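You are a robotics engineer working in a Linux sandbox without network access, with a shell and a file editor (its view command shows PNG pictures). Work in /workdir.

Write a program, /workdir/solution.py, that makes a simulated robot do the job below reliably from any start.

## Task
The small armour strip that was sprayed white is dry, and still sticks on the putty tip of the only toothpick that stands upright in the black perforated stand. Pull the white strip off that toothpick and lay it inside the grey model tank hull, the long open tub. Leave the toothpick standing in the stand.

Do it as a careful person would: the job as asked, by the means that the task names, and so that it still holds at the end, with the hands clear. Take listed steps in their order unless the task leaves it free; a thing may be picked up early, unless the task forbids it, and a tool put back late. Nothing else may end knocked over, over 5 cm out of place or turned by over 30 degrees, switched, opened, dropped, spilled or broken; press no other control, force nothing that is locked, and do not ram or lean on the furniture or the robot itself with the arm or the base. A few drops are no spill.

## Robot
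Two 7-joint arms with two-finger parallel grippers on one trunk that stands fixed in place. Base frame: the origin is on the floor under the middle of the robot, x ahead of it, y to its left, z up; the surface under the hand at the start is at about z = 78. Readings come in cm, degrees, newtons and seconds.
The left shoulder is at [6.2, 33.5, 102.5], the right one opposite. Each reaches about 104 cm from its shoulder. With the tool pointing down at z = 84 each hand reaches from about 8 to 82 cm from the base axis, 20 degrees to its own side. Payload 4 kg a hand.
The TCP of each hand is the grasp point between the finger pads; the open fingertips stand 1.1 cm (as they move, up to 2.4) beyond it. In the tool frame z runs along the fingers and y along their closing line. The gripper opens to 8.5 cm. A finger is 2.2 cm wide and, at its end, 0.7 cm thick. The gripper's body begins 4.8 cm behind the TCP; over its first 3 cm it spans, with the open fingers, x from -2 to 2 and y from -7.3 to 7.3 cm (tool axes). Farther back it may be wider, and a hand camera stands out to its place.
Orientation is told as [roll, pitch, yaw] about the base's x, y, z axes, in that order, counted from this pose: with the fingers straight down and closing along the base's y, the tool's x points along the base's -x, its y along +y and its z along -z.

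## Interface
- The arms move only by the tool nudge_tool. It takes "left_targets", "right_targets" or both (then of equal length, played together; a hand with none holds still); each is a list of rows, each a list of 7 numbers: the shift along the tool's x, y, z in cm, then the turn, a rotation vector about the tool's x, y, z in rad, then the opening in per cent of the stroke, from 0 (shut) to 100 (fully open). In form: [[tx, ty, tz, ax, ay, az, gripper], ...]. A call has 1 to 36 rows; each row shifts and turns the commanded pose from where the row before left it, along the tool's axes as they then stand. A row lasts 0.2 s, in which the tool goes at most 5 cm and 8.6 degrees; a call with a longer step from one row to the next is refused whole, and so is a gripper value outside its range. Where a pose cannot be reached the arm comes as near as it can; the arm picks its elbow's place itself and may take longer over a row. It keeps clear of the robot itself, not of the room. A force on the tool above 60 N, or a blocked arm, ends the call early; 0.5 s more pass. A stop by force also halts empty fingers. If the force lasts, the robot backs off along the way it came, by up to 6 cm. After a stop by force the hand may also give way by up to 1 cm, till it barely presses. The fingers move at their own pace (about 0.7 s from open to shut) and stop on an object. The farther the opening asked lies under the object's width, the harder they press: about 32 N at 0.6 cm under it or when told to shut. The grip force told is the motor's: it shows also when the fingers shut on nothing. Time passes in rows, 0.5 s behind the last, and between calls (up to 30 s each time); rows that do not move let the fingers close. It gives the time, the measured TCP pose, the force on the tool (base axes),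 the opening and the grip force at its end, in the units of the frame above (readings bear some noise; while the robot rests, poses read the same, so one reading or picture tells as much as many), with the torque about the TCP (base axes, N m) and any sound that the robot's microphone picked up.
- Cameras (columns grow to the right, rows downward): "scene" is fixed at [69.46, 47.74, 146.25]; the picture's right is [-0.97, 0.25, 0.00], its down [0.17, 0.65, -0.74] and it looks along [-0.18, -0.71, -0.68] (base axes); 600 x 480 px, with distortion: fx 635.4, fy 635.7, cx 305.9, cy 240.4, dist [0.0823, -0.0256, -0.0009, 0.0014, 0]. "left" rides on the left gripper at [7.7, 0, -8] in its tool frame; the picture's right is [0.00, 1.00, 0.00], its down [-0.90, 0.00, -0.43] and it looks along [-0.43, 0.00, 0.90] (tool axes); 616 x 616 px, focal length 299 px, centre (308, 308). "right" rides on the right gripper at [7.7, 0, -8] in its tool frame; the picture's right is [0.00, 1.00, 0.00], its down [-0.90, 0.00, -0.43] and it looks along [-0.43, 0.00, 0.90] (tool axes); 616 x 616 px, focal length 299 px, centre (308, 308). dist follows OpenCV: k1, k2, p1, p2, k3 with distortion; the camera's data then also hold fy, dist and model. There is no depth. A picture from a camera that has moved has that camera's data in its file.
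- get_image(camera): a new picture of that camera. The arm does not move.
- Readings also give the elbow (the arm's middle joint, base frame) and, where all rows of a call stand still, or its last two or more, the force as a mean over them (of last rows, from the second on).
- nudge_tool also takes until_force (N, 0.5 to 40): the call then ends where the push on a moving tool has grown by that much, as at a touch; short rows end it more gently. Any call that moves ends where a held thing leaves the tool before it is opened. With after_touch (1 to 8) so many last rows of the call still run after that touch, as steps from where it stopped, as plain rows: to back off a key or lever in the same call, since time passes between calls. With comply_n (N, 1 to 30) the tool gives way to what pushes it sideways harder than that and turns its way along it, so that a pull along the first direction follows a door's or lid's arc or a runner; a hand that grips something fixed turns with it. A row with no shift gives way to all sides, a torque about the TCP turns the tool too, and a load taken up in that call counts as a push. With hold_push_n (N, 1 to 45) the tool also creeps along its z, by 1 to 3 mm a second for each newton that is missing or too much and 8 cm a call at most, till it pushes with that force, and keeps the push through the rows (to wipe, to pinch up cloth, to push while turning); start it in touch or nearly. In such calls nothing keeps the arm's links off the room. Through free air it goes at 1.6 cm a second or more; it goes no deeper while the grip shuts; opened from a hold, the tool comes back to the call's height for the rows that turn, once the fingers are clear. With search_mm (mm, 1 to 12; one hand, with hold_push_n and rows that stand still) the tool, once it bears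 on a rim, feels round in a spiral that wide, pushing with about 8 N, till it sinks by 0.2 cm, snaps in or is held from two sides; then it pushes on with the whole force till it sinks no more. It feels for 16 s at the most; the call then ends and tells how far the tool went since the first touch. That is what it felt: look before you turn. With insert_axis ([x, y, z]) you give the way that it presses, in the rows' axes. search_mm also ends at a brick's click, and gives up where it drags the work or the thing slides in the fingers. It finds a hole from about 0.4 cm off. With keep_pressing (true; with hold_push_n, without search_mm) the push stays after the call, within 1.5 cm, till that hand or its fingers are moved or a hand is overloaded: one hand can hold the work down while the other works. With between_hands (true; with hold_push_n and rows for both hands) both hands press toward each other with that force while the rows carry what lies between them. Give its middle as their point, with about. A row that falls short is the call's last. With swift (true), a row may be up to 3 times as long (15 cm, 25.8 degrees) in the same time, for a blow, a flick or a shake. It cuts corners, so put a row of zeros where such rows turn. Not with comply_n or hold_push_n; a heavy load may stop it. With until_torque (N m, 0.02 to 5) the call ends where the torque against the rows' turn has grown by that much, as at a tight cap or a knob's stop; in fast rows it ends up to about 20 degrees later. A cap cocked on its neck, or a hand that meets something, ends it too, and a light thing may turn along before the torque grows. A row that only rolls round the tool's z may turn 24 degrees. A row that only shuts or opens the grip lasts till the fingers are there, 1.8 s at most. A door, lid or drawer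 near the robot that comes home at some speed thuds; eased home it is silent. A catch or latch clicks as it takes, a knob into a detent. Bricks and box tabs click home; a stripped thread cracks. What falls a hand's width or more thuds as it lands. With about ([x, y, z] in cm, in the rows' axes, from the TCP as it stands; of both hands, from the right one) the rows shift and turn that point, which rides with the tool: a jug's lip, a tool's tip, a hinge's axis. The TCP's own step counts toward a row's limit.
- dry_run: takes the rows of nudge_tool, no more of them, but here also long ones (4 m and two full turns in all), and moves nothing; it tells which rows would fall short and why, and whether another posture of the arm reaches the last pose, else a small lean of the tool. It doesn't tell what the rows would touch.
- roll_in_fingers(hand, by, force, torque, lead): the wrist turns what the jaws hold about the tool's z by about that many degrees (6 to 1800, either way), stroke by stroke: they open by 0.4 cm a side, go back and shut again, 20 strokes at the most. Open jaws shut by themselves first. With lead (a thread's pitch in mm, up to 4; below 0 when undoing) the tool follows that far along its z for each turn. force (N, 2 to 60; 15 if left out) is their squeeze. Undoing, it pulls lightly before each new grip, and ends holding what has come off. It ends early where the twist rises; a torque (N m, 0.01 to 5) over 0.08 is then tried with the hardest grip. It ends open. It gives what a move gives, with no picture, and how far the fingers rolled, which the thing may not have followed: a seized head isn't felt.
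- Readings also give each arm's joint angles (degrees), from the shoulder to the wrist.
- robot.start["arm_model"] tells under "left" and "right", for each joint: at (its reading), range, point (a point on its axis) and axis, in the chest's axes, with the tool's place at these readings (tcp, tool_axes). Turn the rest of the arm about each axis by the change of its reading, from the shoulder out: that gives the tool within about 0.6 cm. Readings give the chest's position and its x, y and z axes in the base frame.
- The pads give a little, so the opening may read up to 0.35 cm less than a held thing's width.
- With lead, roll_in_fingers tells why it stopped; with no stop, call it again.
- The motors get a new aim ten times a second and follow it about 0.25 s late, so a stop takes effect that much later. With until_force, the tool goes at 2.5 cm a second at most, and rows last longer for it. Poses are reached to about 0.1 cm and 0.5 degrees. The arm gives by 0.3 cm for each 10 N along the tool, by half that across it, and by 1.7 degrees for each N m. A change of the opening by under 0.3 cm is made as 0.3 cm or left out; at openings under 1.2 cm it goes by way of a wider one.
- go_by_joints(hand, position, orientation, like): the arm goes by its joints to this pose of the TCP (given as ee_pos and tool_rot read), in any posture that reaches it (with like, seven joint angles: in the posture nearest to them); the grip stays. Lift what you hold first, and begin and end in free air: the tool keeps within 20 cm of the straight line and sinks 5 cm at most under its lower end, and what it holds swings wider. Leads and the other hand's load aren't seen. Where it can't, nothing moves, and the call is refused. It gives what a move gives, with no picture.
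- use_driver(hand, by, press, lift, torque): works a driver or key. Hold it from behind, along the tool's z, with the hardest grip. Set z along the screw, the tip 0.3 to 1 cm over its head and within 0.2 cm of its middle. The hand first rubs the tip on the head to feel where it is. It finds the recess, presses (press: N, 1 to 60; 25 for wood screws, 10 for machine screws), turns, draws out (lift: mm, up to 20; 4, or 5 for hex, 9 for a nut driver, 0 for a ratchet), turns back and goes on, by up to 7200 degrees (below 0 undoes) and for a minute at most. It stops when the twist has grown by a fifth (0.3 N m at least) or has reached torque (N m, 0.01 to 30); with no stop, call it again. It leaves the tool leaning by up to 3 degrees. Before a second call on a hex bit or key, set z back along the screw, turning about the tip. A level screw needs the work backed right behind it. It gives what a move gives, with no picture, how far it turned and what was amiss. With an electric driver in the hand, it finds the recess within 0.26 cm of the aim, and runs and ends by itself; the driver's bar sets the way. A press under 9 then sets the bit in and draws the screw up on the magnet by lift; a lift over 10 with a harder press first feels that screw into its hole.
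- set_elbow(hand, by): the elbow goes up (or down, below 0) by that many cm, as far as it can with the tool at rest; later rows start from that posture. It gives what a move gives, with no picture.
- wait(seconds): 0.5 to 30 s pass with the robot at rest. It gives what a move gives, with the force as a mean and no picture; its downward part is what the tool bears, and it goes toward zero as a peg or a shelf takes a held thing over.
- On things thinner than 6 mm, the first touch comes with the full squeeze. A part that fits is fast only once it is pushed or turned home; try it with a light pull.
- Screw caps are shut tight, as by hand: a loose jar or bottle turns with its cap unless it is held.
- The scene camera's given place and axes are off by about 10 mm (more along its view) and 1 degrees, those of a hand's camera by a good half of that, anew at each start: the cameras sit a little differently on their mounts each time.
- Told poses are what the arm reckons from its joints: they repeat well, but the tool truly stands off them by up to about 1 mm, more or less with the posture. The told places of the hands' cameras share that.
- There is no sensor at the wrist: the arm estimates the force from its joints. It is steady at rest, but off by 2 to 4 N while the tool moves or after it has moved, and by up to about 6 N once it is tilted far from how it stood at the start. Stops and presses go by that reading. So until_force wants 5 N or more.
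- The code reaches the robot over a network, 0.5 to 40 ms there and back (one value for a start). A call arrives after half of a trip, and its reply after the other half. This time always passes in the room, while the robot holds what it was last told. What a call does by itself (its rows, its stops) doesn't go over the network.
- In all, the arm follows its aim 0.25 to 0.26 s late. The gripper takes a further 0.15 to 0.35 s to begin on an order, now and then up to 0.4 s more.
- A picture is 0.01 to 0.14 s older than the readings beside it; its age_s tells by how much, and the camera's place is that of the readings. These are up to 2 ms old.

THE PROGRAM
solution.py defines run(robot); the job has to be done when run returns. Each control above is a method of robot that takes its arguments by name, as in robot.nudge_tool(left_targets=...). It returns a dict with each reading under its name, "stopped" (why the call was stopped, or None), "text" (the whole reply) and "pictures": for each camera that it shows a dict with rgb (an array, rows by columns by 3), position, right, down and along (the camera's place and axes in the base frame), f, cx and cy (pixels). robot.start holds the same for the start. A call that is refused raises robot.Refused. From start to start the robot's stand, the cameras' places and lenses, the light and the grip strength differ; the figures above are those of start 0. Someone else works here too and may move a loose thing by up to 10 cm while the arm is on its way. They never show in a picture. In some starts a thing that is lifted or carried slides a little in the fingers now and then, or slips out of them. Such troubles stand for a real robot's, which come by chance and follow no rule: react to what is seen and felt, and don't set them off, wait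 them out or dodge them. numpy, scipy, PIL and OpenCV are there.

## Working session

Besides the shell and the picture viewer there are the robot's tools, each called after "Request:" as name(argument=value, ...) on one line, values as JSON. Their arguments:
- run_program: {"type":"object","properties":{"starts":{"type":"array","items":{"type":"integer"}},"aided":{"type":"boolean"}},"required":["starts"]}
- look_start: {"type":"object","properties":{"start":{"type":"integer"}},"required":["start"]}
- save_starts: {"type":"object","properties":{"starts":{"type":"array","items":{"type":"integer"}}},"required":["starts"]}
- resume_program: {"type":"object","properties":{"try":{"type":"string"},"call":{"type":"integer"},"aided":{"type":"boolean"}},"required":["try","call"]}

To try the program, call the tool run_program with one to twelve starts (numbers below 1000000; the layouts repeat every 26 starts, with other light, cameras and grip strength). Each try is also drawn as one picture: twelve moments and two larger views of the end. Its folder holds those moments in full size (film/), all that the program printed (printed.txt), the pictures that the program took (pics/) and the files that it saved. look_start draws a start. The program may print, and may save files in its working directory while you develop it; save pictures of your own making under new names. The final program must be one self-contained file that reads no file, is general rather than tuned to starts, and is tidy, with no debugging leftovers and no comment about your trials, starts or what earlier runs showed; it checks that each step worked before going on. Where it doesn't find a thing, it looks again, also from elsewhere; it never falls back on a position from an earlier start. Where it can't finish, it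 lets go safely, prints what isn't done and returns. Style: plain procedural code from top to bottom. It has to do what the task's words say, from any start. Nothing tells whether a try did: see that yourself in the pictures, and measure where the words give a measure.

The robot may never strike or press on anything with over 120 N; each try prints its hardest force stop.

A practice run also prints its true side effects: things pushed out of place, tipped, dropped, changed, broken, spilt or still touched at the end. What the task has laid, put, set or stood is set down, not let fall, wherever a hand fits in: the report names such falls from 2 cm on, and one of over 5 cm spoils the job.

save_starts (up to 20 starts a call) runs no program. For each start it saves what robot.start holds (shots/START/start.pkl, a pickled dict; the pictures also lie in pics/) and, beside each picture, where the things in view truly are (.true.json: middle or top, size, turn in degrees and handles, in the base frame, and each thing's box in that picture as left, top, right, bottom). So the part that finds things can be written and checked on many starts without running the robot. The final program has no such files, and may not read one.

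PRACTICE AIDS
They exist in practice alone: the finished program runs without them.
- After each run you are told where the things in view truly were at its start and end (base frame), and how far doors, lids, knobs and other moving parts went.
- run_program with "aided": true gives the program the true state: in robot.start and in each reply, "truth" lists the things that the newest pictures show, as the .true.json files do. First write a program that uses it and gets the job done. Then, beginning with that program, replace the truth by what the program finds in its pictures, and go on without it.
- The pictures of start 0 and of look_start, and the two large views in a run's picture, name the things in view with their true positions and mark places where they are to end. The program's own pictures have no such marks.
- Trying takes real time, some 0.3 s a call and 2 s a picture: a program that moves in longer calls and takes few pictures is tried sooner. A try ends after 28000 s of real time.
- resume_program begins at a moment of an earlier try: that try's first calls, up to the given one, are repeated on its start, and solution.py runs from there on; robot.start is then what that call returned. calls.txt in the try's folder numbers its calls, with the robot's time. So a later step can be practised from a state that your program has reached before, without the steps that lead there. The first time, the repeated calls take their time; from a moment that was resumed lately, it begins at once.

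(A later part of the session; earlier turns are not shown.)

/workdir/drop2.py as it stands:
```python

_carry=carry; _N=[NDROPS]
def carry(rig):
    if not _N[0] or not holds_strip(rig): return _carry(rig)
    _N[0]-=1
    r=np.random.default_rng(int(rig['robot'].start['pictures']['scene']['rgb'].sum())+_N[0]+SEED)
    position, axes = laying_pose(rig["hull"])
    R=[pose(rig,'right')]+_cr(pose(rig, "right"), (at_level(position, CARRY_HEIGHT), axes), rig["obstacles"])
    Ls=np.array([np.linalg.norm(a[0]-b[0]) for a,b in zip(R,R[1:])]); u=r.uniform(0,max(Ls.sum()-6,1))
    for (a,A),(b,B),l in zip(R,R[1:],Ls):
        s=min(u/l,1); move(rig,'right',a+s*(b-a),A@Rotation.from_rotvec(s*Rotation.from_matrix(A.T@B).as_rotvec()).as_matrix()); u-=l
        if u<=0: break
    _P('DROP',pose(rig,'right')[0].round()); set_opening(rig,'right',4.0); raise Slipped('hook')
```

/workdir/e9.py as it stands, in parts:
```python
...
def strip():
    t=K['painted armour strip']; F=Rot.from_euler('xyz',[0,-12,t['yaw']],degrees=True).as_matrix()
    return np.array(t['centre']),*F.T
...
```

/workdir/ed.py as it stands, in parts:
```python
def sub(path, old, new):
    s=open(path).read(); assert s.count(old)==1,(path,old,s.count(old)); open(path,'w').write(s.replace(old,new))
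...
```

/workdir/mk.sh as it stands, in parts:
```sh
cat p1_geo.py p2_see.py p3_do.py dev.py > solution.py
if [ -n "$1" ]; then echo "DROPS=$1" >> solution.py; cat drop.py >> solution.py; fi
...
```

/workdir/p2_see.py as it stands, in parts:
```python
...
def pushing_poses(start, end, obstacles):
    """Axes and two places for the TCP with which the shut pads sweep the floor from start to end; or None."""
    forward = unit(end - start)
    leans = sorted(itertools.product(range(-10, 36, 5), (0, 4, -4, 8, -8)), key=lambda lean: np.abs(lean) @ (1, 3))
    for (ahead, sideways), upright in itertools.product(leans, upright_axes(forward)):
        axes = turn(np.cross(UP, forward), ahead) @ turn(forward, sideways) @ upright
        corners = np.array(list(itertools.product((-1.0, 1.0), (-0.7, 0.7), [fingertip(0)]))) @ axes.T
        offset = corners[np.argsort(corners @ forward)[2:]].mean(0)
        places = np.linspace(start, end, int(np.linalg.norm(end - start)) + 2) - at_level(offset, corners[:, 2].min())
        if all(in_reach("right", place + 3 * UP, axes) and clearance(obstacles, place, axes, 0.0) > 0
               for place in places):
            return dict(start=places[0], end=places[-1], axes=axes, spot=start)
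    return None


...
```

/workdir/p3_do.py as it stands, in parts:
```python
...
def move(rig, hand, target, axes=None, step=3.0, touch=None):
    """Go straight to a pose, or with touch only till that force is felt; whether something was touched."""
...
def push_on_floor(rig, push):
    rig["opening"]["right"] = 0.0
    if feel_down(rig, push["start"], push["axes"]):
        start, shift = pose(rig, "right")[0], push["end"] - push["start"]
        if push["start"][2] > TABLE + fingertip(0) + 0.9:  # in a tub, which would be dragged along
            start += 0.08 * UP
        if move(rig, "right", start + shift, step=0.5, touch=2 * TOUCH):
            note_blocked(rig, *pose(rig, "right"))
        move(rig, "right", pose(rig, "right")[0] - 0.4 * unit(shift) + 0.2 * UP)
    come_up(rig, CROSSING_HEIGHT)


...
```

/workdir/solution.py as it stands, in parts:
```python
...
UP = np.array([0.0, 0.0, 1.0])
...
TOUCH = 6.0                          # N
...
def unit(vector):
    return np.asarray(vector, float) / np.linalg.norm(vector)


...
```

```bash
cd /workdir && python3 - <<'EOF'
from ed import *
sub('p2_see.py','''    """Axes and two places for the TCP with which the shut pads sweep the floor from start to end; or None."""
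    forward = unit(end - start)
    leans = sorted(itertools.product(range(-10, 36, 5), (0, 4, -4, 8, -8)), key=lambda lean: np.abs(lean) @ (1, 3))
''','''    """Axes and two places for the TCP with which the shut pads sweep the floor from start to end; or None.

    A slight lean ahead is best, since it keeps the pads from riding up on the strip.
    """
    forward = unit(end - start)
    leans = sorted(itertools.product(range(-10, 36, 5), (0, 4, -4, 8, -8)),
                   key=lambda lean: abs(lean[0] - 10) + 3 * abs(lean[1]))
''')
sub('p3_do.py','''            start += 0.08 * UP
        if move(rig, "right", start + shift, step=0.5, touch=2 * TOUCH):''','''            start += 0.1 * UP
            move(rig, "right", start)
        if move(rig, "right", start + shift, step=0.2, touch=2 * TOUCH):''')
EOF
bash mk.sh; (echo "NDROPS=1;SEED=12"; cat drop2.py) >> solution.py; python3 -c "import solution"
```

```text
(no output)
```

Request:
run_program(starts=[3,9,10], aided=true)

```text
start 3: the program ran to its end; ended at 383 s after 298 calls; force stops 0; side effects: none; picture: runs/059_start3/film.png
truly, at the start (base frame, cm): toothpick with putty middle [74.5, -21.9, 81.3], turned -10.0 degrees; airbrush needle stop middle [54.5, -10.5, 93.9], turned to 0.0 degrees (shut 0.0, open 270.0); airbrush trigger middle [60.5, -4.6, 92.0], turned to -0.0 degrees (shut 0.0, open 22.0); airbrush middle [59.1, -5.5, 90.8], turned -134.0 degrees; model stowage box middle [56.0, 20.0, 79.0], turned -80.0 degrees; airbrush holder middle [57.7, -8.5, 85.2], turned -90.0 degrees; braided air hose middle [57.3, -33.0, 79.9]; toothpick with putty middle [64.9, 1.1, 78.3], turned 59.0 degrees; long side armour plate middle [55.3, 26.9, 78.2], turned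 -84.0 degrees; model tank hull middle [68.0, 12.4, 79.6], turned -90.0 degrees; mixing cup middle [64.0, 23.5, 80.0], turned -90.0 degrees; small bent armour plate middle [67.4, -0.9, 78.5], turned 59.0 degrees; airbrush cup lid middle [63.0, -22.5, 78.5], turned -90.0 degrees; mixing cup middle [63.0, 29.5, 80.0], turned -90.0 degrees; paint jar cap middle [72.0, 24.5, 82.6], turned -98.0 degrees; painted armour strip middle [73.5, -21.6, 84.3], turned -10.0 degrees
truly, at the end (base frame, cm): toothpick with putty middle [74.5, -21.8, 81.3], turned -12.0 degrees; airbrush trigger middle [60.5, -4.6, 92.0], turned to -0.0 degrees (shut 0.0, open 22.0); airbrush middle [59.1, -5.5, 90.8], turned -134.0 degrees; paint jar cap middle [72.0, 24.5, 82.6], turned -98.0 degrees; model tank hull middle [68.0, 12.4, 79.6], turned -90.0 degrees; painted armour strip middle [70.0, 7.3, 79.7], turned 16.0 degrees; mixing cup middle [64.0, 23.5, 80.0], turned -90.0 degrees; paint jar middle [72.0, 24.5, 80.5], turned -98.0 degrees; paint jar cap middle [73.2, 30.3, 82.6], turned -86.0 degrees; model stowage box middle [56.0, 20.0, 79.0], turned -80.0 degrees; airbrush needle stop middle [54.5, -10.5, 93.9], turned to 0.0 degrees (shut 0.0, open 270.0); toothpick with putty middle [64.9, 1.1, 78.3], turned 59.0 degrees; mixing cup middle [63.0, 29.5, 80.0], turned -90.0 degrees; paint jar middle [73.2, 30.3, 80.5], turned -86.0 degrees; small bent armour plate middle [67.4, -0.9, 78.5], turned 59.0 degrees; paint jar cap middle [72.0, 36.1, 82.6], turned -74.0 degrees
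truly, parts that move: airbrush needle stop turns from 0 (shut) to 270 (open) degrees: 0 at the start, 0 to 0 on the way, 0 at the end; airbrush trigger turns from 0 (shut) to 22 (open) degrees: -0 at the start, -0 to -0 on the way, -0 at the end; pressure knob turns from 0 (shut) to 300 (open) degrees: 150 at the start, 150 to 150 on the way, 150 at the end; shaker cup slides from 0 (shut) to 4 (open) mm: -0 at the start, -0 to -0 on the way, -0 at the end; turntable platter turns from 0 (shut) to 360 (open) degrees: 0 at the start, 0 to 0 on the way, 0 at the end; extractor switch turns from -12 (shut) to 12 (open) degrees: -12 at the start, -12 to -12 on the way, -12 at the end; compressor switch turns from -12 (shut) to 12 (open) degrees: 12 at the start, 12 to 12 on the way, 12 at the end
r 2.77 17.3; l 0.2 19.8; DROP [ 74. -13.  87.]; 
t 153 [72.7 -7.4 78.8] 113 2.7; true []; grip lean [4. 0.] dz -0.51 True; r 2.77 17.0; route [73  5 85] [68 11 85]; SLIP [73.  1. 85.]; 
t 232 [70.3  0.2 78.2] 145 2.8; true [([70.3, 0.0, 78.2], 146.0)]; grip lean [4. 2.] dz 0.13 True; r 2.69 17.2; route [69  9 85] [68 11 85]; SLIP [68. 11. 84.]; H [67.9 14.1]; 
t 314 none; true [([70.0, 7.3, 79.7], 16.0)]; 
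t 374 none; true [([70.0, 7.3, 79.7], 16.0)]; Not done: the strip slipped and isn't seen in the hull; the white strip wasn't found.

start 9: the program ran to its end; ended at 165 s after 122 calls; force stops 0; side effects: none; picture: runs/059_start9/film.png
truly, at the start (base frame, cm): toothpick with putty middle [74.5, -21.9, 81.3], turned -10.0 degrees; airbrush needle stop middle [54.5, -10.5, 93.9], turned to 0.0 degrees (shut 0.0, open 270.0); airbrush trigger middle [60.5, -4.7, 92.0], turned to -0.0 degrees (shut 0.0, open 22.0); airbrush middle [59.1, -5.5, 90.8], turned -134.0 degrees; model stowage box middle [56.0, 20.0, 79.0], turned -80.0 degrees; braided air hose middle [57.3, -33.0, 79.9]; long side armour plate middle [55.3, 26.9, 78.2], turned -84.0 degrees; mixing cup middle [64.0, 23.5, 80.0], turned -90.0 degrees; mixing cup middle [63.0, 29.5, 80.0], turned -90.0 degrees; model tank hull middle [68.0, 12.4, 79.6], turned -90.0 degrees; short side armour plate middle [56.3, 34.7, 78.2], turned -98.0 degrees; airbrush cup lid middle [63.0, -22.5, 78.5], turned -90.0 degrees; toothpick with putty middle [64.9, 1.1, 78.3], turned 59.0 degrees; paint jar cap middle [72.0, 24.5, 82.6], turned -98.0 degrees; airbrush holder middle [57.7, -8.6, 85.2], turned -90.0 degrees; small bent armour plate middle [67.4, -0.9, 78.5], turned 59.0 degrees
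truly, at the end (base frame, cm): toothpick with putty middle [74.6, -21.9, 81.3], turned -13.0 degrees; airbrush trigger middle [60.5, -4.7, 92.0], turned to -0.0 degrees (shut 0.0, open 22.0); airbrush middle [59.1, -5.5, 90.8], turned -134.0 degrees; paint jar cap middle [72.0, 24.5, 82.6], turned -98.0 degrees; model tank hull middle [68.0, 12.4, 79.6], turned -90.0 degrees; mixing cup middle [64.0, 23.5, 80.0], turned -90.0 degrees; paint jar middle [72.0, 24.5, 80.5], turned -98.0 degrees; paint jar cap middle [73.2, 30.3, 82.6], turned -86.0 degrees; model stowage box middle [56.0, 20.0, 79.0], turned -80.0 degrees; airbrush needle stop middle [54.5, -10.5, 93.9], turned to 0.0 degrees (shut 0.0, open 270.0); toothpick with putty middle [64.9, 1.1, 78.3], turned 59.0 degrees; mixing cup middle [63.0, 29.5, 80.0], turned -90.0 degrees; paint jar middle [73.2, 30.3, 80.5], turned -86.0 degrees; small bent armour plate middle [67.4, -0.9, 78.5], turned 59.0 degrees; paint jar cap middle [72.0, 36.1, 82.6], turned -74.0 degrees; long side armour plate middle [55.3, 26.9, 78.2], turned -84.0 degrees
truly, parts that move: airbrush needle stop turns from 0 (shut) to 270 (open) degrees: 0 at the start, 0 to 0 on the way, 0 at the end; airbrush trigger turns from 0 (shut) to 22 (open) degrees: -0 at the start, -0 to -0 on the way, -0 at the end; pressure knob turns from 0 (shut) to 300 (open) degrees: 150 at the start, 150 to 150 on the way, 150 at the end; shaker cup slides from 0 (shut) to 4 (open) mm: -0 at the start, -0 to -0 on the way, -0 at the end; turntable platter turns from 0 (shut) to 360 (open) degrees: 0 at the start, 0 to 0 on the way, 0 at the end; extractor switch turns from -12 (shut) to 12 (open) degrees: -12 at the start, -12 to -12 on the way, -12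 at the end
r 2.75 18.7; l 0.19 18.6; DROP [ 73. -21.  88.]; 
t 151 [ 65.7 -24.7  78.2] 65 2.9; true []; Not done: the strip isn't laid in the hull; it fell to [ 66. -25.  78.], where the hand can't get at it.

start 10: the program ran to its end; ended at 198 s after 140 calls; force stops 0; side effects: none; picture: runs/059_start10/film.png
truly, at the start (base frame, cm): toothpick with putty middle [74.5, -16.9, 81.3], turned -10.0 degrees; airbrush needle stop middle [54.5, -5.5, 93.9], turned to 0.0 degrees (shut 0.0, open 270.0); airbrush trigger middle [60.5, 0.3, 92.0], turned to -0.0 degrees (shut 0.0, open 22.0); airbrush middle [59.1, -0.5, 90.8], turned -134.0 degrees; braided air hose middle [57.3, -28.0, 79.9]; airbrush cup lid middle [63.0, -17.5, 78.5], turned -90.0 degrees; model stowage box middle [56.0, 25.0, 79.0], turned -80.0 degrees; spray-out pot middle [73.0, -28.0, 82.3], turned -90.0 degrees; painted armour strip middle [73.4, -16.6, 84.3], turned -10.0 degrees; pressure knob middle [64.5, -58.0, 91.6], turned to 150.0 degrees (shut 0.0, open 300.0); long side armour plate middle [55.3, 31.9, 78.2], turned -84.0 degrees; airbrush holder middle [57.7, -3.6, 85.2], turned -90.0 degrees; toothpick with putty middle [64.9, 6.1, 78.3], turned 59.0 degrees; mixing cup middle [64.0, 28.5, 80.0], turned -90.0 degrees; model tank hull middle [68.0, 17.4, 79.6], turned -90.0 degrees; plastic test spoon middle [73.3, -39.9, 78.4], turned 2.0 degrees
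truly, at the end (base frame, cm): toothpick with putty middle [74.7, -16.7, 81.3], turned -5.0 degrees; painted armour strip middle [67.0, 14.8, 78.5], turned 123.0 degrees; model tank hull middle [68.0, 17.4, 79.6], turned -90.0 degrees; airbrush trigger middle [60.5, 0.3, 92.0], turned to -0.0 degrees (shut 0.0, open 22.0); airbrush middle [59.1, -0.5, 90.8], turned -134.0 degrees; toothpick with putty middle [64.9, 6.1, 78.3], turned 59.0 degrees; small bent armour plate middle [67.4, 4.1, 78.5], turned 59.0 degrees; paint jar cap middle [72.0, 29.5, 82.6], turned -98.0 degrees; mixing cup middle [64.0, 28.5, 80.0], turned -90.0 degrees; model stowage box middle [56.0, 25.0, 79.0], turned -80.0 degrees; paint jar middle [72.0, 29.5, 80.5], turned -98.0 degrees; airbrush needle stop middle [54.5, -5.5, 93.9], turned to 0.0 degrees (shut 0.0, open 270.0); mixing cup middle [63.0, 34.5, 80.0], turned -90.0 degrees; paint jar cap middle [73.2, 35.3, 82.6], turned -86.0 degrees; long side armour plate middle [55.3, 31.9, 78.2], turned -84.0 degrees; airbrush holder middle [57.7, -3.6, 85.2], turned -90.0 degrees
truly, parts that move: airbrush needle stop turns from 0 (shut) to 270 (open) degrees: 0 at the start, 0 to 0 on the way, 0 at the end; airbrush trigger turns from 0 (shut) to 22 (open) degrees: -0 at the start, -0 to -0 on the way, -0 at the end; pressure knob turns from 0 (shut) to 300 (open) degrees: 150 at the start, 150 to 150 on the way, 150 at the end; shaker cup slides from 0 (shut) to 4 (open) mm: -0 at the start, -0 to -0 on the way, -0 at the end; turntable platter turns from 0 (shut) to 360 (open) degrees: 0 at the start, 0 to 0 on the way, 0 at the end; extractor switch turns from -12 (shut) to 12 (open) degrees: -12 at the start, -12 to -12 on the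 way, -12 at the end
r 2.77 18.4; l 0.22 27.3; DROP [74. -9. 87.]; 
t 153 [ 72.9 -11.3  79.4] 138 2.9; true []; grip lean [0. 2.] dz 0.12 True; r 2.66 17.7; route [76  5 85] [68 16 85]; YYThe strip lies in the hull.
```

```bash
cd /workdir && cat p1_geo.py p2_see.py p3_do.py > solution.py && python3 lint.py solution.py; awk 'length>120' solution.py | wc -l; python3 -c "import solution"; grep -n "def let_go" -A18 solution.py; cp p1_geo.py p2_see.py p3_do.py v5/; md5sum solution.py
```

```text
unused ['run']
0
1233:def let_go(rig):
1234-    """Free both hands; a strip that is being carried is first set down."""
1235-    failures = (Unfinished, rig["robot"].Refused)
1236-    with contextlib.suppress(*failures):
1237-        if pose(rig, "left")[0][2] < TABLE + 12:
1238-            set_opening(rig, "left", PINCH_OPEN)
1239-            back_out(rig, "left", 6.0)
1240-    for shift in ((0.0, 4.0, 0.0), (TABLE + 1 - pose(rig, "right")[0][2]) * UP):
1241-        with contextlib.suppress(*failures):
1242-            if rig["toothpick"] and holds_strip(rig):
1243-                position, axes = pose(rig, "right")
1244-                move_leaning(rig, "right", position + shift, axes, step=0.5, touch=TOUCH)
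1245-    with contextlib.suppress(*failures):
1246-        clear_right_hand(rig)
1247-
1248-
1249-# ---------------------------------------------------------------- the job
1250-
1251-def move_strip_to_hull(rig):
03425c7d40ae0dc3dc92bf47e45c8902  solution.py
```

Request:
run_program(starts=[30,31,32,33,34,35,36,37,38,39])

```text
start 30: the program ran to its end; ended at 233 s after 164 calls; force stops 0; side effects: none; picture: runs/060_start30/film.png
truly, at the start (base frame, cm): toothpick with putty middle [74.5, -16.9, 81.3], turned -10.0 degrees; airbrush needle stop middle [54.5, -5.5, 93.9], turned to 0.0 degrees (shut 0.0, open 270.0); braided air hose middle [57.3, -28.0, 79.9]; airbrush trigger middle [60.5, 0.3, 92.0], turned to -0.0 degrees (shut 0.0, open 22.0); airbrush middle [59.1, -0.5, 90.8], turned -134.0 degrees; airbrush cup lid middle [63.0, -17.5, 78.5], turned -90.0 degrees; painted armour strip middle [73.4, -16.6, 84.3], turned -10.0 degrees; airbrush holder middle [57.7, -3.6, 85.2], turned -90.0 degrees; spray-out pot middle [73.0, -28.0, 82.3], turned -90.0 degrees; perforated parts stand middle [72.0, -14.4, 79.2], turned -90.0 degrees; model stowage box middle [56.0, 25.0, 79.0], turned -80.0 degrees; toothpick with putty middle [64.9, 6.1, 78.3], turned 59.0 degrees; cleaner bottle cap middle [85.0, -28.5, 88.9], turned -82.0 degrees; plastic test spoon middle [73.3, -39.9, 78.4], turned 2.0 degrees; long side armour plate middle [55.3, 31.9, 78.2], turned -84.0 degrees; mixing cup middle [64.0, 28.5, 80.0], turned -90.0 degrees
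truly, at the end (base frame, cm): toothpick with putty middle [74.5, -16.9, 81.3], turned -11.0 degrees; airbrush trigger middle [60.5, 0.3, 92.0], turned to -0.0 degrees (shut 0.0, open 22.0); airbrush middle [59.1, -0.5, 90.8], turned -134.0 degrees; airbrush needle stop middle [54.5, -5.5, 93.9], turned to 0.0 degrees (shut 0.0, open 270.0); model tank hull middle [68.0, 17.4, 79.6], turned -90.0 degrees; paint jar cap middle [72.0, 29.5, 82.6], turned -98.0 degrees; toothpick with putty middle [64.9, 6.1, 78.3], turned 59.0 degrees; small bent armour plate middle [67.4, 4.1, 78.5], turned 59.0 degrees; mixing cup middle [64.0, 28.5, 80.0], turned -90.0 degrees; paint jar middle [72.0, 29.5, 80.5], turned -98.0 degrees; model stowage box middle [56.0, 25.0, 79.0], turned -80.0 degrees; paint jar cap middle [73.2, 35.3, 82.6], turned -86.0 degrees; mixing cup middle [63.0, 34.5, 80.0], turned -90.0 degrees; paint jar middle [73.2, 35.3, 80.5], turned -86.0 degrees; airbrush holder middle [57.7, -3.6, 85.2], turned -90.0 degrees; toothpick middle [88.7, 17.6, 78.6], turned -4.0 degrees
truly, parts that move: airbrush needle stop turns from 0 (shut) to 270 (open) degrees: 0 at the start, 0 to 0 on the way, 0 at the end; airbrush trigger turns from 0 (shut) to 22 (open) degrees: -0 at the start, -0 to -0 on the way, -0 at the end; pressure knob turns from 0 (shut) to 300 (open) degrees: 150 at the start, 150 to 150 on the way, 150 at the end; compressor switch turns from -12 (shut) to 12 (open) degrees: 12 at the start, 12 to 12 on the way, 12 at the end; shaker cup slides from 0 (shut) to 4 (open) mm: -0 at the start, -0 to -0 on the way, -0 at the end; turntable platter turns from 0 (shut) to 360 (open) degrees: 0 at the start, 0 to 0 on the way, 0 at the end
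Not done: the strip isn't laid in the hull; it fell to [ 62. -21.  78.], where the hand can't get at it.

start 31: the program ran to its end; ended at 117 s after 84 calls; force stops 0; side effects: none; picture: runs/060_start31/film.png
truly, at the start (base frame, cm): toothpick with putty middle [69.5, -16.9, 81.3], turned -10.0 degrees; airbrush needle stop middle [49.5, -5.5, 93.9], turned to 0.0 degrees (shut 0.0, open 270.0); model stowage box middle [51.0, 25.0, 79.0], turned -80.0 degrees; airbrush trigger middle [55.5, 0.4, 92.0], turned to -0.0 degrees (shut 0.0, open 22.0); airbrush middle [54.1, -0.5, 90.8], turned -134.0 degrees; mixing cup middle [59.0, 28.5, 80.0], turned -90.0 degrees; long side armour plate middle [50.3, 31.9, 78.2], turned -84.0 degrees; braided air hose middle [52.3, -28.0, 79.9]; model tank hull middle [63.0, 17.4, 79.6], turned -90.0 degrees; paint jar cap middle [67.0, 29.5, 82.6], turned -98.0 degrees; mixing cup middle [58.0, 34.5, 80.0], turned -90.0 degrees; paint jar middle [67.0, 29.5, 80.5], turned -98.0 degrees; paint jar cap middle [68.2, 35.3, 82.6], turned -86.0 degrees; toothpick with putty middle [59.9, 6.1, 78.3], turned 59.0 degrees; short side armour plate middle [51.3, 39.7, 78.2], turned -98.0 degrees; airbrush cup lid middle [58.0, -17.5, 78.5], turned -90.0 degrees
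truly, at the end (base frame, cm): toothpick with putty middle [69.5, -16.9, 81.3], turned -10.0 degrees; painted armour strip middle [62.6, 15.4, 78.5], turned -90.0 degrees; model tank hull middle [63.0, 17.4, 79.6], turned -90.0 degrees; airbrush trigger middle [55.5, 0.4, 92.0], turned to -0.0 degrees (shut 0.0, open 22.0); airbrush middle [54.1, -0.5, 90.8], turned -134.0 degrees; toothpick with putty middle [59.9, 6.1, 78.3], turned 59.0 degrees; small bent armour plate middle [62.4, 4.1, 78.5], turned 59.0 degrees; paint jar cap middle [67.0, 29.5, 82.6], turned -98.0 degrees; mixing cup middle [59.0, 28.5, 80.0], turned -90.0 degrees; paint jar middle [67.0, 29.5, 80.5], turned -98.0 degrees; model stowage box middle [51.0, 25.0, 79.0], turned -80.0 degrees; paint jar cap middle [68.2, 35.3, 82.6], turned -86.0 degrees; airbrush needle stop middle [49.5, -5.5, 93.9], turned to 0.0 degrees (shut 0.0, open 270.0); mixing cup middle [58.0, 34.5, 80.0], turned -90.0 degrees; paint jar middle [68.2, 35.3, 80.5], turned -86.0 degrees; long side armour plate middle [50.3, 31.9, 78.2], turned -84.0 degrees
truly, parts that move: airbrush needle stop turns from 0 (shut) to 270 (open) degrees: 0 at the start, 0 to 0 on the way, 0 at the end; airbrush trigger turns from 0 (shut) to 22 (open) degrees: -0 at the start, -0 to -0 on the way, -0 at the end; pressure knob turns from 0 (shut) to 300 (open) degrees: 150 at the start, 150 to 150 on the way, 150 at the end; compressor switch turns from -12 (shut) to 12 (open) degrees: 12 at the start, 12 to 12 on the way, 12 at the end; shaker cup slides from 0 (shut) to 4 (open) mm: -0 at the start, -0 to -0 on the way, -0 at the end; turntable platter turns from 0 (shut) to 360 (open) degrees: 0 at the start, 0 to 0 on the way, 0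 at the end; extractor switch turns from -12 (shut) to 12 (open) degrees: -12 at the start, -12 to -12 on the way, -12 at the end
The strip lies in the hull.

start 32: the program ran to its end; ended at 17 s after 14 calls; force stops 0; side effects: none; picture: runs/060_start32/film.png
truly, at the start (base frame, cm): toothpick with putty middle [74.5, -21.9, 81.3], turned -10.0 degrees; airbrush trigger middle [60.5, -4.7, 92.0], turned to -0.0 degrees (shut 0.0, open 22.0); airbrush needle stop middle [54.5, -10.5, 93.9], turned to 0.0 degrees (shut 0.0, open 270.0); airbrush middle [59.1, -5.5, 90.8], turned -134.0 degrees; braided air hose middle [57.3, -33.0, 79.9]; model stowage box middle [56.0, 20.0, 79.0], turned -80.0 degrees; airbrush cup lid middle [63.0, -22.5, 78.5], turned -90.0 degrees; long side armour plate middle [55.3, 26.9, 78.2], turned -84.0 degrees; spray-out pot middle [73.0, -33.0, 82.3], turned -90.0 degrees; pressure knob middle [64.5, -63.0, 91.6], turned to 150.0 degrees (shut 0.0, open 300.0); mixing cup middle [64.0, 23.5, 80.0], turned -90.0 degrees; painted armour strip middle [73.4, -21.6, 84.3], turned -10.0 degrees; model tank hull middle [68.0, 12.4, 79.6], turned -90.0 degrees; toothpick with putty middle [64.9, 1.1, 78.3], turned 59.0 degrees; airbrush holder middle [57.7, -8.6, 85.2], turned -90.0 degrees; mixing cup middle [63.0, 29.5, 80.0], turned -90.0 degrees
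truly, at the end (base frame, cm): toothpick with putty middle [74.5, -21.9, 81.3], turned -10.0 degrees; airbrush needle stop middle [54.5, -10.5, 93.9], turned to 0.0 degrees (shut 0.0, open 270.0); braided air hose middle [57.3, -33.0, 79.9]; airbrush cup lid middle [63.0, -22.5, 78.5], turned -90.0 degrees; model tank turret middle [57.9, 47.5, 79.6], turned -42.0 degrees; airbrush trigger middle [60.5, -4.7, 92.0], turned to -0.0 degrees (shut 0.0, open 22.0); airbrush middle [59.1, -5.5, 90.8], turned -134.0 degrees; short side armour plate middle [56.3, 34.7, 78.2], turned -98.0 degrees; spray-out pot middle [73.0, -33.0, 82.3], turned -90.0 degrees; painted armour strip middle [73.4, -21.6, 84.3], turned -10.0 degrees; airbrush holder middle [57.7, -8.6, 85.2], turned -90.0 degrees; pressure knob middle [64.5, -63.0, 91.6], turned to 150.0 degrees (shut 0.0, open 300.0); long side armour plate middle [55.3, 26.9, 78.2], turned -84.0 degrees; perforated parts stand middle [72.0, -19.4, 79.2], turned -90.0 degrees; plastic test spoon middle [73.3, -44.9, 78.4], turned 2.0 degrees; mixing cup middle [64.5, 35.5, 80.0], turned -90.0 degrees
truly, parts that move: airbrush trigger turns from 0 (shut) to 22 (open) degrees: -0 at the start, -0 to -0 on the way, -0 at the end; airbrush needle stop turns from 0 (shut) to 270 (open) degrees: 0 at the start, 0 to 0 on the way, 0 at the end; pressure knob turns from 0 (shut) to 300 (open) degrees: 150 at the start, 150 to 150 on the way, 150 at the end; compressor switch turns from -12 (shut) to 12 (open) degrees: 12 at the start, 12 to 12 on the way, 12 at the end
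Not done: the strip is still on its toothpick; the right hand can't reach [ 44. -32. 106.].

start 33: the program ran to its end; ended at 117 s after 84 calls; force stops 0; side effects: none; picture: runs/060_start33/film.png
truly, at the start (base frame, cm): toothpick with putty middle [74.5, -16.9, 81.3], turned -10.0 degrees; airbrush needle stop middle [54.5, -5.5, 93.9], turned to 0.0 degrees (shut 0.0, open 270.0); airbrush trigger middle [60.5, 0.3, 92.0], turned to -0.0 degrees (shut 0.0, open 22.0); airbrush middle [59.1, -0.5, 90.8], turned -134.0 degrees; braided air hose middle [57.3, -28.0, 79.9]; model stowage box middle [56.0, 25.0, 79.0], turned -80.0 degrees; long side armour plate middle [55.3, 31.9, 78.2], turned -84.0 degrees; airbrush cup lid middle [63.0, -17.5, 78.5], turned -90.0 degrees; mixing cup middle [64.0, 28.5, 80.0], turned -90.0 degrees; airbrush holder middle [57.7, -3.6, 85.2], turned -90.0 degrees; model tank hull middle [68.0, 17.4, 79.6], turned -90.0 degrees; toothpick with putty middle [64.9, 6.1, 78.3], turned 59.0 degrees; mixing cup middle [63.0, 34.5, 80.0], turned -90.0 degrees; painted armour strip middle [73.4, -16.6, 84.3], turned -10.0 degrees; short side armour plate middle [56.3, 39.7, 78.2], turned -98.0 degrees; paint jar cap middle [72.0, 29.5, 82.6], turned -98.0 degrees
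truly, at the end (base frame, cm): toothpick with putty middle [74.5, -16.9, 81.3], turned -11.0 degrees; painted armour strip middle [68.0, 15.3, 78.5], turned -90.0 degrees; model tank hull middle [68.0, 17.4, 79.6], turned -90.0 degrees; airbrush trigger middle [60.5, 0.3, 92.0], turned to -0.0 degrees (shut 0.0, open 22.0); airbrush middle [59.1, -0.5, 90.8], turned -134.0 degrees; toothpick with putty middle [64.9, 6.1, 78.3], turned 59.0 degrees; small bent armour plate middle [67.4, 4.1, 78.5], turned 59.0 degrees; paint jar cap middle [72.0, 29.5, 82.6], turned -98.0 degrees; mixing cup middle [64.0, 28.5, 80.0], turned -90.0 degrees; model stowage box middle [56.0, 25.0, 79.0], turned -80.0 degrees; paint jar middle [72.0, 29.5, 80.5], turned -98.0 degrees; airbrush needle stop middle [54.5, -5.5, 93.9], turned to 0.0 degrees (shut 0.0, open 270.0); mixing cup middle [63.0, 34.5, 80.0], turned -90.0 degrees; paint jar cap middle [73.2, 35.3, 82.6], turned -86.0 degrees; long side armour plate middle [55.3, 31.9, 78.2], turned -84.0 degrees; airbrush holder middle [57.7, -3.6, 85.2], turned -90.0 degrees
truly, parts that move: airbrush needle stop turns from 0 (shut) to 270 (open) degrees: 0 at the start, 0 to 0 on the way, 0 at the end; airbrush trigger turns from 0 (shut) to 22 (open) degrees: -0 at the start, -0 to -0 on the way, -0 at the end; pressure knob turns from 0 (shut) to 300 (open) degrees: 150 at the start, 150 to 150 on the way, 150 at the end; compressor switch turns from -12 (shut) to 12 (open) degrees: 12 at the start, 12 to 12 on the way, 12 at the end; shaker cup slides from 0 (shut) to 4 (open) mm: -0 at the start, -0 to -0 on the way, -0 at the end; turntable platter turns from 0 (shut) to 360 (open) degrees: 0 at the start, 0 to 0 on the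 way, 0 at the end; extractor switch turns from -12 (shut) to 12 (open) degrees: -12 at the start, -12 to -12 on the way, -12 at the end
The strip lies in the hull.

start 34: the program ran to its end; ended at 122 s after 84 calls; force stops 0; side effects: none; picture: runs/060_start34/film.png
truly, at the start (base frame, cm): toothpick with putty middle [69.5, -16.9, 81.3], turned -10.0 degrees; airbrush needle stop middle [49.5, -5.5, 93.9], turned to 0.0 degrees (shut 0.0, open 270.0); airbrush trigger middle [55.5, 0.4, 92.0], turned to -0.0 degrees (shut 0.0, open 22.0); airbrush middle [54.1, -0.5, 90.8], turned -134.0 degrees; model stowage box middle [51.0, 25.0, 79.0], turned -80.0 degrees; braided air hose middle [52.3, -28.0, 79.9]; long side armour plate middle [50.3, 31.9, 78.2], turned -84.0 degrees; mixing cup middle [59.0, 28.5, 80.0], turned -90.0 degrees; model tank hull middle [63.0, 17.4, 79.6], turned -90.0 degrees; airbrush cup lid middle [58.0, -17.5, 78.5], turned -90.0 degrees; toothpick with putty middle [59.9, 6.1, 78.3], turned 59.0 degrees; mixing cup middle [58.0, 34.5, 80.0], turned -90.0 degrees; paint jar cap middle [67.0, 29.5, 82.6], turned -98.0 degrees; airbrush holder middle [52.7, -3.6, 85.2], turned -90.0 degrees; painted armour strip middle [68.4, -16.6, 84.3], turned -10.0 degrees; small bent armour plate middle [62.4, 4.1, 78.5], turned 59.0 degrees
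truly, at the end (base frame, cm): toothpick with putty middle [69.4, -16.8, 81.3], turned -10.0 degrees; painted armour strip middle [62.9, 15.1, 78.5], turned -90.0 degrees; model tank hull middle [63.0, 17.4, 79.6], turned -90.0 degrees; airbrush trigger middle [55.5, 0.4, 92.0], turned to -0.0 degrees (shut 0.0, open 22.0); airbrush middle [54.1, -0.5, 90.8], turned -134.0 degrees; toothpick with putty middle [59.9, 6.1, 78.3], turned 59.0 degrees; small bent armour plate middle [62.4, 4.1, 78.5], turned 59.0 degrees; paint jar cap middle [67.0, 29.5, 82.6], turned -98.0 degrees; mixing cup middle [59.0, 28.5, 80.0], turned -90.0 degrees; paint jar middle [67.0, 29.5, 80.5], turned -98.0 degrees; model stowage box middle [51.0, 25.0, 79.0], turned -80.0 degrees; airbrush needle stop middle [49.5, -5.5, 93.9], turned to 0.0 degrees (shut 0.0, open 270.0); paint jar cap middle [68.2, 35.3, 82.6], turned -86.0 degrees; mixing cup middle [58.0, 34.5, 80.0], turned -90.0 degrees; paint jar middle [68.2, 35.3, 80.5], turned -86.0 degrees; long side armour plate middle [50.3, 31.9, 78.2], turned -84.0 degrees
truly, parts that move: airbrush needle stop turns from 0 (shut) to 270 (open) degrees: 0 at the start, 0 to 0 on the way, 0 at the end; airbrush trigger turns from 0 (shut) to 22 (open) degrees: -0 at the start, -0 to -0 on the way, -0 at the end; pressure knob turns from 0 (shut) to 300 (open) degrees: 150 at the start, 150 to 150 on the way, 150 at the end; compressor switch turns from -12 (shut) to 12 (open) degrees: 12 at the start, 12 to 12 on the way, 12 at the end; shaker cup slides from 0 (shut) to 4 (open) mm: -0 at the start, -0 to -0 on the way, -0 at the end; turntable platter turns from 0 (shut) to 360 (open) degrees: 0 at the start, 0 to 0 on the way, 0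 at the end; extractor switch turns from -12 (shut) to 12 (open) degrees: -12 at the start, -12 to -12 on the way, -12 at the end
The strip lies in the hull.

start 35: the program ran to its end; ended at 72 s after 73 calls; force stops 0; side effects: none; picture: runs/060_start35/film.png
truly, at the start (base frame, cm): toothpick with putty middle [74.5, -21.9, 81.3], turned -10.0 degrees; airbrush needle stop middle [54.5, -10.5, 93.9], turned to 0.0 degrees (shut 0.0, open 270.0); airbrush trigger middle [60.5, -4.7, 92.0], turned to -0.0 degrees (shut 0.0, open 22.0); airbrush middle [59.1, -5.5, 90.8], turned -134.0 degrees; braided air hose middle [57.3, -33.0, 79.9]; model stowage box middle [56.0, 20.0, 79.0], turned -80.0 degrees; long side armour plate middle [55.3, 26.9, 78.2], turned -84.0 degrees; airbrush cup lid middle [63.0, -22.5, 78.5], turned -90.0 degrees; mixing cup middle [64.0, 23.5, 80.0], turned -90.0 degrees; toothpick with putty middle [64.9, 1.1, 78.3], turned 59.0 degrees; model tank hull middle [68.0, 12.4, 79.6], turned -90.0 degrees; airbrush holder middle [57.7, -8.6, 85.2], turned -90.0 degrees; painted armour strip middle [73.4, -21.6, 84.3], turned -10.0 degrees; mixing cup middle [63.0, 29.5, 80.0], turned -90.0 degrees; small bent armour plate middle [67.4, -0.9, 78.5], turned 59.0 degrees; spray-out pot middle [73.0, -33.0, 82.3], turned -90.0 degrees
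truly, at the end (base frame, cm): toothpick with putty middle [74.5, -21.9, 81.3], turned -10.0 degrees; airbrush trigger middle [60.5, -4.7, 92.0], turned to -0.0 degrees (shut 0.0, open 22.0); airbrush middle [59.1, -5.5, 90.8], turned -134.0 degrees; airbrush needle stop middle [54.5, -10.5, 93.9], turned to 0.0 degrees (shut 0.0, open 270.0); model tank hull middle [68.0, 12.4, 79.6], turned -90.0 degrees; paint jar cap middle [72.0, 24.5, 82.6], turned -98.0 degrees; toothpick with putty middle [64.9, 1.1, 78.3], turned 59.0 degrees; mixing cup middle [64.0, 23.5, 80.0], turned -90.0 degrees; small bent armour plate middle [67.4, -0.9, 78.5], turned 59.0 degrees; model stowage box middle [56.0, 20.0, 79.0], turned -80.0 degrees; paint jar middle [72.0, 24.5, 80.5], turned -98.0 degrees; paint jar cap middle [73.2, 30.3, 82.6], turned -86.0 degrees; mixing cup middle [63.0, 29.5, 80.0], turned -90.0 degrees; long side armour plate middle [55.3, 26.9, 78.2], turned -84.0 degrees; airbrush holder middle [57.7, -8.6, 85.2], turned -90.0 degrees; paint jar middle [73.2, 30.3, 80.5], turned -86.0 degrees
truly, parts that move: airbrush needle stop turns from 0 (shut) to 270 (open) degrees: 0 at the start, 0 to 0 on the way, 0 at the end; airbrush trigger turns from 0 (shut) to 22 (open) degrees: -0 at the start, -0 to -0 on the way, -0 at the end; pressure knob turns from 0 (shut) to 300 (open) degrees: 150 at the start, 150 to 150 on the way, 150 at the end; shaker cup slides from 0 (shut) to 4 (open) mm: -0 at the start, -0 to -0 on the way, -0 at the end; turntable platter turns from 0 (shut) to 360 (open) degrees: 0 at the start, 0 to 0 on the way, 0 at the end; compressor switch turns from -12 (shut) to 12 (open) degrees: 12 at the start, 12 to 12 on the way, 12 at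 the end
Not done: the strip is still on its toothpick; the right camera doesn't show its finger pads clearly.

start 36: the program ran to its end; ended at 229 s after 162 calls; force stops 0; side effects: none; picture: runs/060_start36/film.png
truly, at the start (base frame, cm): toothpick with putty middle [74.5, -16.9, 81.3], turned -10.0 degrees; airbrush needle stop middle [54.5, -5.5, 93.9], turned to 0.0 degrees (shut 0.0, open 270.0); airbrush trigger middle [60.5, 0.3, 92.0], turned to -0.0 degrees (shut 0.0, open 22.0); airbrush middle [59.1, -0.5, 90.8], turned -134.0 degrees; model stowage box middle [56.0, 25.0, 79.0], turned -80.0 degrees; long side armour plate middle [55.3, 31.9, 78.2], turned -84.0 degrees; braided air hose middle [57.3, -28.0, 79.9]; mixing cup middle [64.0, 28.5, 80.0], turned -90.0 degrees; airbrush holder middle [57.7, -3.6, 85.2], turned -90.0 degrees; model tank hull middle [68.0, 17.4, 79.6], turned -90.0 degrees; toothpick with putty middle [64.9, 6.1, 78.3], turned 59.0 degrees; mixing cup middle [63.0, 34.5, 80.0], turned -90.0 degrees; short side armour plate middle [56.3, 39.7, 78.2], turned -98.0 degrees; airbrush cup lid middle [63.0, -17.5, 78.5], turned -90.0 degrees; paint jar cap middle [72.0, 29.5, 82.6], turned -98.0 degrees; small bent armour plate middle [67.4, 4.1, 78.5], turned 59.0 degrees
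truly, at the end (base frame, cm): toothpick with putty middle [74.6, -16.6, 81.3], turned -9.0 degrees; airbrush trigger middle [60.5, 0.3, 92.0], turned to -0.0 degrees (shut 0.0, open 22.0); airbrush middle [59.1, -0.5, 90.8], turned -134.0 degrees; airbrush needle stop middle [54.5, -5.5, 93.9], turned to 0.0 degrees (shut 0.0, open 270.0); model tank hull middle [68.0, 17.4, 79.6], turned -90.0 degrees; paint jar cap middle [72.0, 29.5, 82.6], turned -98.0 degrees; toothpick with putty middle [64.9, 6.1, 78.3], turned 59.0 degrees; small bent armour plate middle [67.4, 4.1, 78.5], turned 59.0 degrees; mixing cup middle [64.0, 28.5, 80.0], turned -90.0 degrees; paint jar middle [72.0, 29.5, 80.5], turned -98.0 degrees; model stowage box middle [56.0, 25.0, 79.0], turned -80.0 degrees; paint jar cap middle [73.2, 35.3, 82.6], turned -86.0 degrees; mixing cup middle [63.0, 34.5, 80.0], turned -90.0 degrees; paint jar middle [73.2, 35.3, 80.5], turned -86.0 degrees; airbrush holder middle [57.7, -3.6, 85.2], turned -90.0 degrees; toothpick middle [88.7, 17.6, 78.6], turned -4.0 degrees
truly, parts that move: airbrush needle stop turns from 0 (shut) to 270 (open) degrees: 0 at the start, 0 to 0 on the way, 0 at the end; airbrush trigger turns from 0 (shut) to 22 (open) degrees: -0 at the start, -0 to -0 on the way, -0 at the end; pressure knob turns from 0 (shut) to 300 (open) degrees: 150 at the start, 150 to 150 on the way, 150 at the end; compressor switch turns from -12 (shut) to 12 (open) degrees: 12 at the start, 12 to 12 on the way, 12 at the end; shaker cup slides from 0 (shut) to 4 (open) mm: -0 at the start, -0 to -0 on the way, -0 at the end; turntable platter turns from 0 (shut) to 360 (open) degrees: 0 at the start, 0 to 0 on the way, 0 at the end; extractor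 switch turns from -12 (shut) to 12 (open) degrees: -12 at the start, -12 to -12 on the way, -12 at the end
Not done: the strip isn't laid in the hull; it fell to [ 69. -15.  79.], where the hand can't get at it.

start 37: the program ran to its end; ended at 199 s after 140 calls; force stops 0; side effects: none; picture: runs/060_start37/film.png
truly, at the start (base frame, cm): toothpick with putty middle [69.5, -16.9, 81.3], turned -10.0 degrees; airbrush trigger middle [55.5, 0.4, 92.0], turned to -0.0 degrees (shut 0.0, open 22.0); airbrush needle stop middle [49.5, -5.5, 93.9], turned to 0.0 degrees (shut 0.0, open 270.0); airbrush middle [54.1, -0.5, 90.8], turned -134.0 degrees; braided air hose middle [52.3, -28.0, 79.9]; airbrush cup lid middle [58.0, -17.5, 78.5], turned -90.0 degrees; painted armour strip middle [68.4, -16.6, 84.3], turned -10.0 degrees; spray-out pot middle [68.0, -28.0, 82.3], turned -90.0 degrees; model stowage box middle [51.0, 25.0, 79.0], turned -80.0 degrees; airbrush holder middle [52.7, -3.6, 85.2], turned -90.0 degrees; toothpick with putty middle [59.9, 6.1, 78.3], turned 59.0 degrees; perforated parts stand middle [67.0, -14.4, 79.2], turned -90.0 degrees; model tank hull middle [63.0, 17.4, 79.6], turned -90.0 degrees; pressure knob middle [59.5, -58.0, 91.6], turned to 150.0 degrees (shut 0.0, open 300.0); small bent armour plate middle [62.4, 4.1, 78.5], turned 59.0 degrees; mixing cup middle [59.0, 28.5, 80.0], turned -90.0 degrees
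truly, at the end (base frame, cm): toothpick with putty middle [69.5, -16.9, 81.3], turned -10.0 degrees; model tank hull middle [63.0, 17.4, 79.6], turned -90.0 degrees; painted armour strip middle [62.9, 15.5, 78.5], turned -87.0 degrees; airbrush trigger middle [55.5, 0.4, 92.0], turned to -0.0 degrees (shut 0.0, open 22.0); airbrush middle [54.1, -0.5, 90.8], turned -134.0 degrees; toothpick with putty middle [59.9, 6.1, 78.3], turned 59.0 degrees; small bent armour plate middle [62.4, 4.1, 78.5], turned 59.0 degrees; paint jar cap middle [67.0, 29.5, 82.6], turned -98.0 degrees; mixing cup middle [59.0, 28.5, 80.0], turned -90.0 degrees; paint jar middle [67.0, 29.5, 80.5], turned -98.0 degrees; model stowage box middle [51.0, 25.0, 79.0], turned -80.0 degrees; paint jar cap middle [68.2, 35.3, 82.6], turned -86.0 degrees; mixing cup middle [58.0, 34.5, 80.0], turned -90.0 degrees; airbrush needle stop middle [49.5, -5.5, 93.9], turned to 0.0 degrees (shut 0.0, open 270.0); paint jar middle [68.2, 35.3, 80.5], turned -86.0 degrees; long side armour plate middle [50.3, 31.9, 78.2], turned -84.0 degrees
truly, parts that move: airbrush trigger turns from 0 (shut) to 22 (open) degrees: -0 at the start, -0 to -0 on the way, -0 at the end; airbrush needle stop turns from 0 (shut) to 270 (open) degrees: 0 at the start, 0 to 0 on the way, 0 at the end; pressure knob turns from 0 (shut) to 300 (open) degrees: 150 at the start, 150 to 150 on the way, 150 at the end; compressor switch turns from -12 (shut) to 12 (open) degrees: 12 at the start, 12 to 12 on the way, 12 at the end; shaker cup slides from 0 (shut) to 4 (open) mm: -0 at the start, -0 to -0 on the way, -0 at the end; turntable platter turns from 0 (shut) to 360 (open) degrees: 0 at the start, 0 to 0 on the way, 0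 at the end; extractor switch turns from -12 (shut) to 12 (open) degrees: -12 at the start, -12 to -12 on the way, -12 at the end
The strip lies in the hull.

start 38: the program ran to its end; ended at 117 s after 84 calls; force stops 0; side effects: none; picture: runs/060_start38/film.png
truly, at the start (base frame, cm): toothpick with putty middle [74.5, -21.9, 81.3], turned -10.0 degrees; airbrush trigger middle [60.5, -4.7, 92.0], turned to -0.0 degrees (shut 0.0, open 22.0); airbrush middle [59.1, -5.5, 90.8], turned -134.0 degrees; airbrush needle stop middle [54.5, -10.5, 93.9], turned to 0.0 degrees (shut 0.0, open 270.0); model stowage box middle [56.0, 20.0, 79.0], turned -80.0 degrees; toothpick with putty middle [64.9, 1.1, 78.3], turned 59.0 degrees; model tank hull middle [68.0, 12.4, 79.6], turned -90.0 degrees; mixing cup middle [64.0, 23.5, 80.0], turned -90.0 degrees; small bent armour plate middle [67.4, -0.9, 78.5], turned 59.0 degrees; airbrush holder middle [57.7, -8.6, 85.2], turned -90.0 degrees; long side armour plate middle [55.3, 26.9, 78.2], turned -84.0 degrees; paint jar cap middle [72.0, 24.5, 82.6], turned -98.0 degrees; mixing cup middle [63.0, 29.5, 80.0], turned -90.0 degrees; paint jar middle [72.0, 24.5, 80.5], turned -98.0 degrees; braided air hose middle [57.3, -33.0, 79.9]; paint jar cap middle [73.2, 30.3, 82.6], turned -86.0 degrees
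truly, at the end (base frame, cm): toothpick with putty middle [74.5, -21.9, 81.3], turned -11.0 degrees; painted armour strip middle [67.6, 10.2, 78.5], turned -97.0 degrees; model tank hull middle [68.0, 12.4, 79.6], turned -90.0 degrees; airbrush trigger middle [60.5, -4.7, 92.0], turned to -0.0 degrees (shut 0.0, open 22.0); airbrush middle [59.1, -5.5, 90.8], turned -134.0 degrees; toothpick with putty middle [64.9, 1.1, 78.3], turned 59.0 degrees; small bent armour plate middle [67.4, -0.9, 78.5], turned 59.0 degrees; paint jar cap middle [72.0, 24.5, 82.6], turned -98.0 degrees; mixing cup middle [64.0, 23.5, 80.0], turned -90.0 degrees; model stowage box middle [56.0, 20.0, 79.0], turned -80.0 degrees; paint jar middle [72.0, 24.5, 80.5], turned -98.0 degrees; airbrush needle stop middle [54.5, -10.5, 93.9], turned to 0.0 degrees (shut 0.0, open 270.0); paint jar cap middle [73.2, 30.3, 82.6], turned -86.0 degrees; mixing cup middle [63.0, 29.5, 80.0], turned -90.0 degrees; paint jar middle [73.2, 30.3, 80.5], turned -86.0 degrees; long side armour plate middle [55.3, 26.9, 78.2], turned -84.0 degrees
truly, parts that move: airbrush trigger turns from 0 (shut) to 22 (open) degrees: -0 at the start, -0 to -0 on the way, -0 at the end; airbrush needle stop turns from 0 (shut) to 270 (open) degrees: 0 at the start, 0 to 0 on the way, 0 at the end; pressure knob turns from 0 (shut) to 300 (open) degrees: 150 at the start, 150 to 150 on the way, 150 at the end; shaker cup slides from 0 (shut) to 4 (open) mm: -0 at the start, -0 to -0 on the way, -0 at the end; turntable platter turns from 0 (shut) to 360 (open) degrees: 0 at the start, 0 to 0 on the way, 0 at the end; extractor switch turns from -12 (shut) to 12 (open) degrees: -12 at the start, -12 to -12 on the way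, -12 at the end
The strip lies in the hull.

start 39: the program ran to its end; ended at 234 s after 166 calls; force stops 0; side effects: none; picture: runs/060_start39/film.png
truly, at the start (base frame, cm): toothpick with putty middle [74.5, -16.9, 81.3], turned -10.0 degrees; airbrush needle stop middle [54.5, -5.5, 93.9], turned to 0.0 degrees (shut 0.0, open 270.0); braided air hose middle [57.3, -28.0, 79.9]; airbrush trigger middle [60.5, 0.3, 92.0], turned to -0.0 degrees (shut 0.0, open 22.0); airbrush middle [59.1, -0.5, 90.8], turned -134.0 degrees; airbrush cup lid middle [63.0, -17.5, 78.5], turned -90.0 degrees; painted armour strip middle [73.4, -16.6, 84.3], turned -10.0 degrees; airbrush holder middle [57.7, -3.6, 85.2], turned -90.0 degrees; spray-out pot middle [73.0, -28.0, 82.3], turned -90.0 degrees; perforated parts stand middle [72.0, -14.4, 79.2], turned -90.0 degrees; plastic test spoon middle [73.3, -39.9, 78.4], turned 2.0 degrees; model stowage box middle [56.0, 25.0, 79.0], turned -80.0 degrees; cleaner bottle cap middle [85.0, -28.5, 88.9], turned -82.0 degrees; pressure knob middle [64.5, -58.0, 91.6], turned to 150.0 degrees (shut 0.0, open 300.0); toothpick with putty middle [64.9, 6.1, 78.3], turned 59.0 degrees; plastic test spoon middle [73.3, -44.9, 78.4], turned -2.0 degrees
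truly, at the end (base frame, cm): toothpick with putty middle [74.5, -16.9, 81.3], turned -14.0 degrees; airbrush trigger middle [60.5, 0.3, 91.9], turned to -0.0 degrees (shut 0.0, open 22.0); airbrush middle [59.1, -0.5, 90.8], turned -134.0 degrees; airbrush needle stop middle [54.5, -5.5, 93.9], turned to 0.0 degrees (shut 0.0, open 270.0); model tank hull middle [68.0, 17.4, 79.6], turned -90.0 degrees; paint jar cap middle [72.0, 29.5, 82.6], turned -98.0 degrees; toothpick with putty middle [64.9, 6.1, 78.3], turned 59.0 degrees; small bent armour plate middle [67.4, 4.1, 78.5], turned 59.0 degrees; mixing cup middle [64.0, 28.5, 80.0], turned -90.0 degrees; paint jar middle [72.0, 29.5, 80.5], turned -98.0 degrees; model stowage box middle [56.0, 25.0, 79.0], turned -80.0 degrees; paint jar cap middle [73.2, 35.3, 82.6], turned -86.0 degrees; mixing cup middle [63.0, 34.5, 80.0], turned -90.0 degrees; paint jar middle [73.2, 35.3, 80.5], turned -86.0 degrees; airbrush holder middle [57.7, -3.6, 85.2], turned -90.0 degrees; toothpick middle [88.7, 17.6, 78.6], turned -4.0 degrees
truly, parts that move: airbrush needle stop turns from 0 (shut) to 270 (open) degrees: 0 at the start, 0 to 0 on the way, 0 at the end; airbrush trigger turns from 0 (shut) to 22 (open) degrees: -0 at the start, -0 to -0 on the way, -0 at the end; pressure knob turns from 0 (shut) to 300 (open) degrees: 150 at the start, 150 to 150 on the way, 150 at the end; compressor switch turns from -12 (shut) to 12 (open) degrees: 12 at the start, 12 to 12 on the way, 12 at the end; shaker cup slides from 0 (shut) to 4 (open) mm: -0 at the start, -0 to -0 on the way, -0 at the end; turntable platter turns from 0 (shut) to 360 (open) degrees: 0 at the start, 0 to 0 on the way, 0 at the end; extractor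 switch turns from -12 (shut) to 12 (open) degrees: -12 at the start, -12 to -12 on the way, -12 at the end; tweezers leaf turns from 0 (shut) to 5 (open) degrees: -0 at the start, -0 to -0 on the way, -0 at the end
Not done: the strip isn't laid in the hull; it fell to [62. -8. 78.], where the hand can't get at it.
```

Request:
save_starts(starts=[32,35])

```text
shots/32: start.pkl, pics/000_scene.true.json, pics/000_right.true.json, pics/000_left.true.json
shots/35: start.pkl, pics/000_scene.true.json, pics/000_right.true.json, pics/000_left.true.json
```

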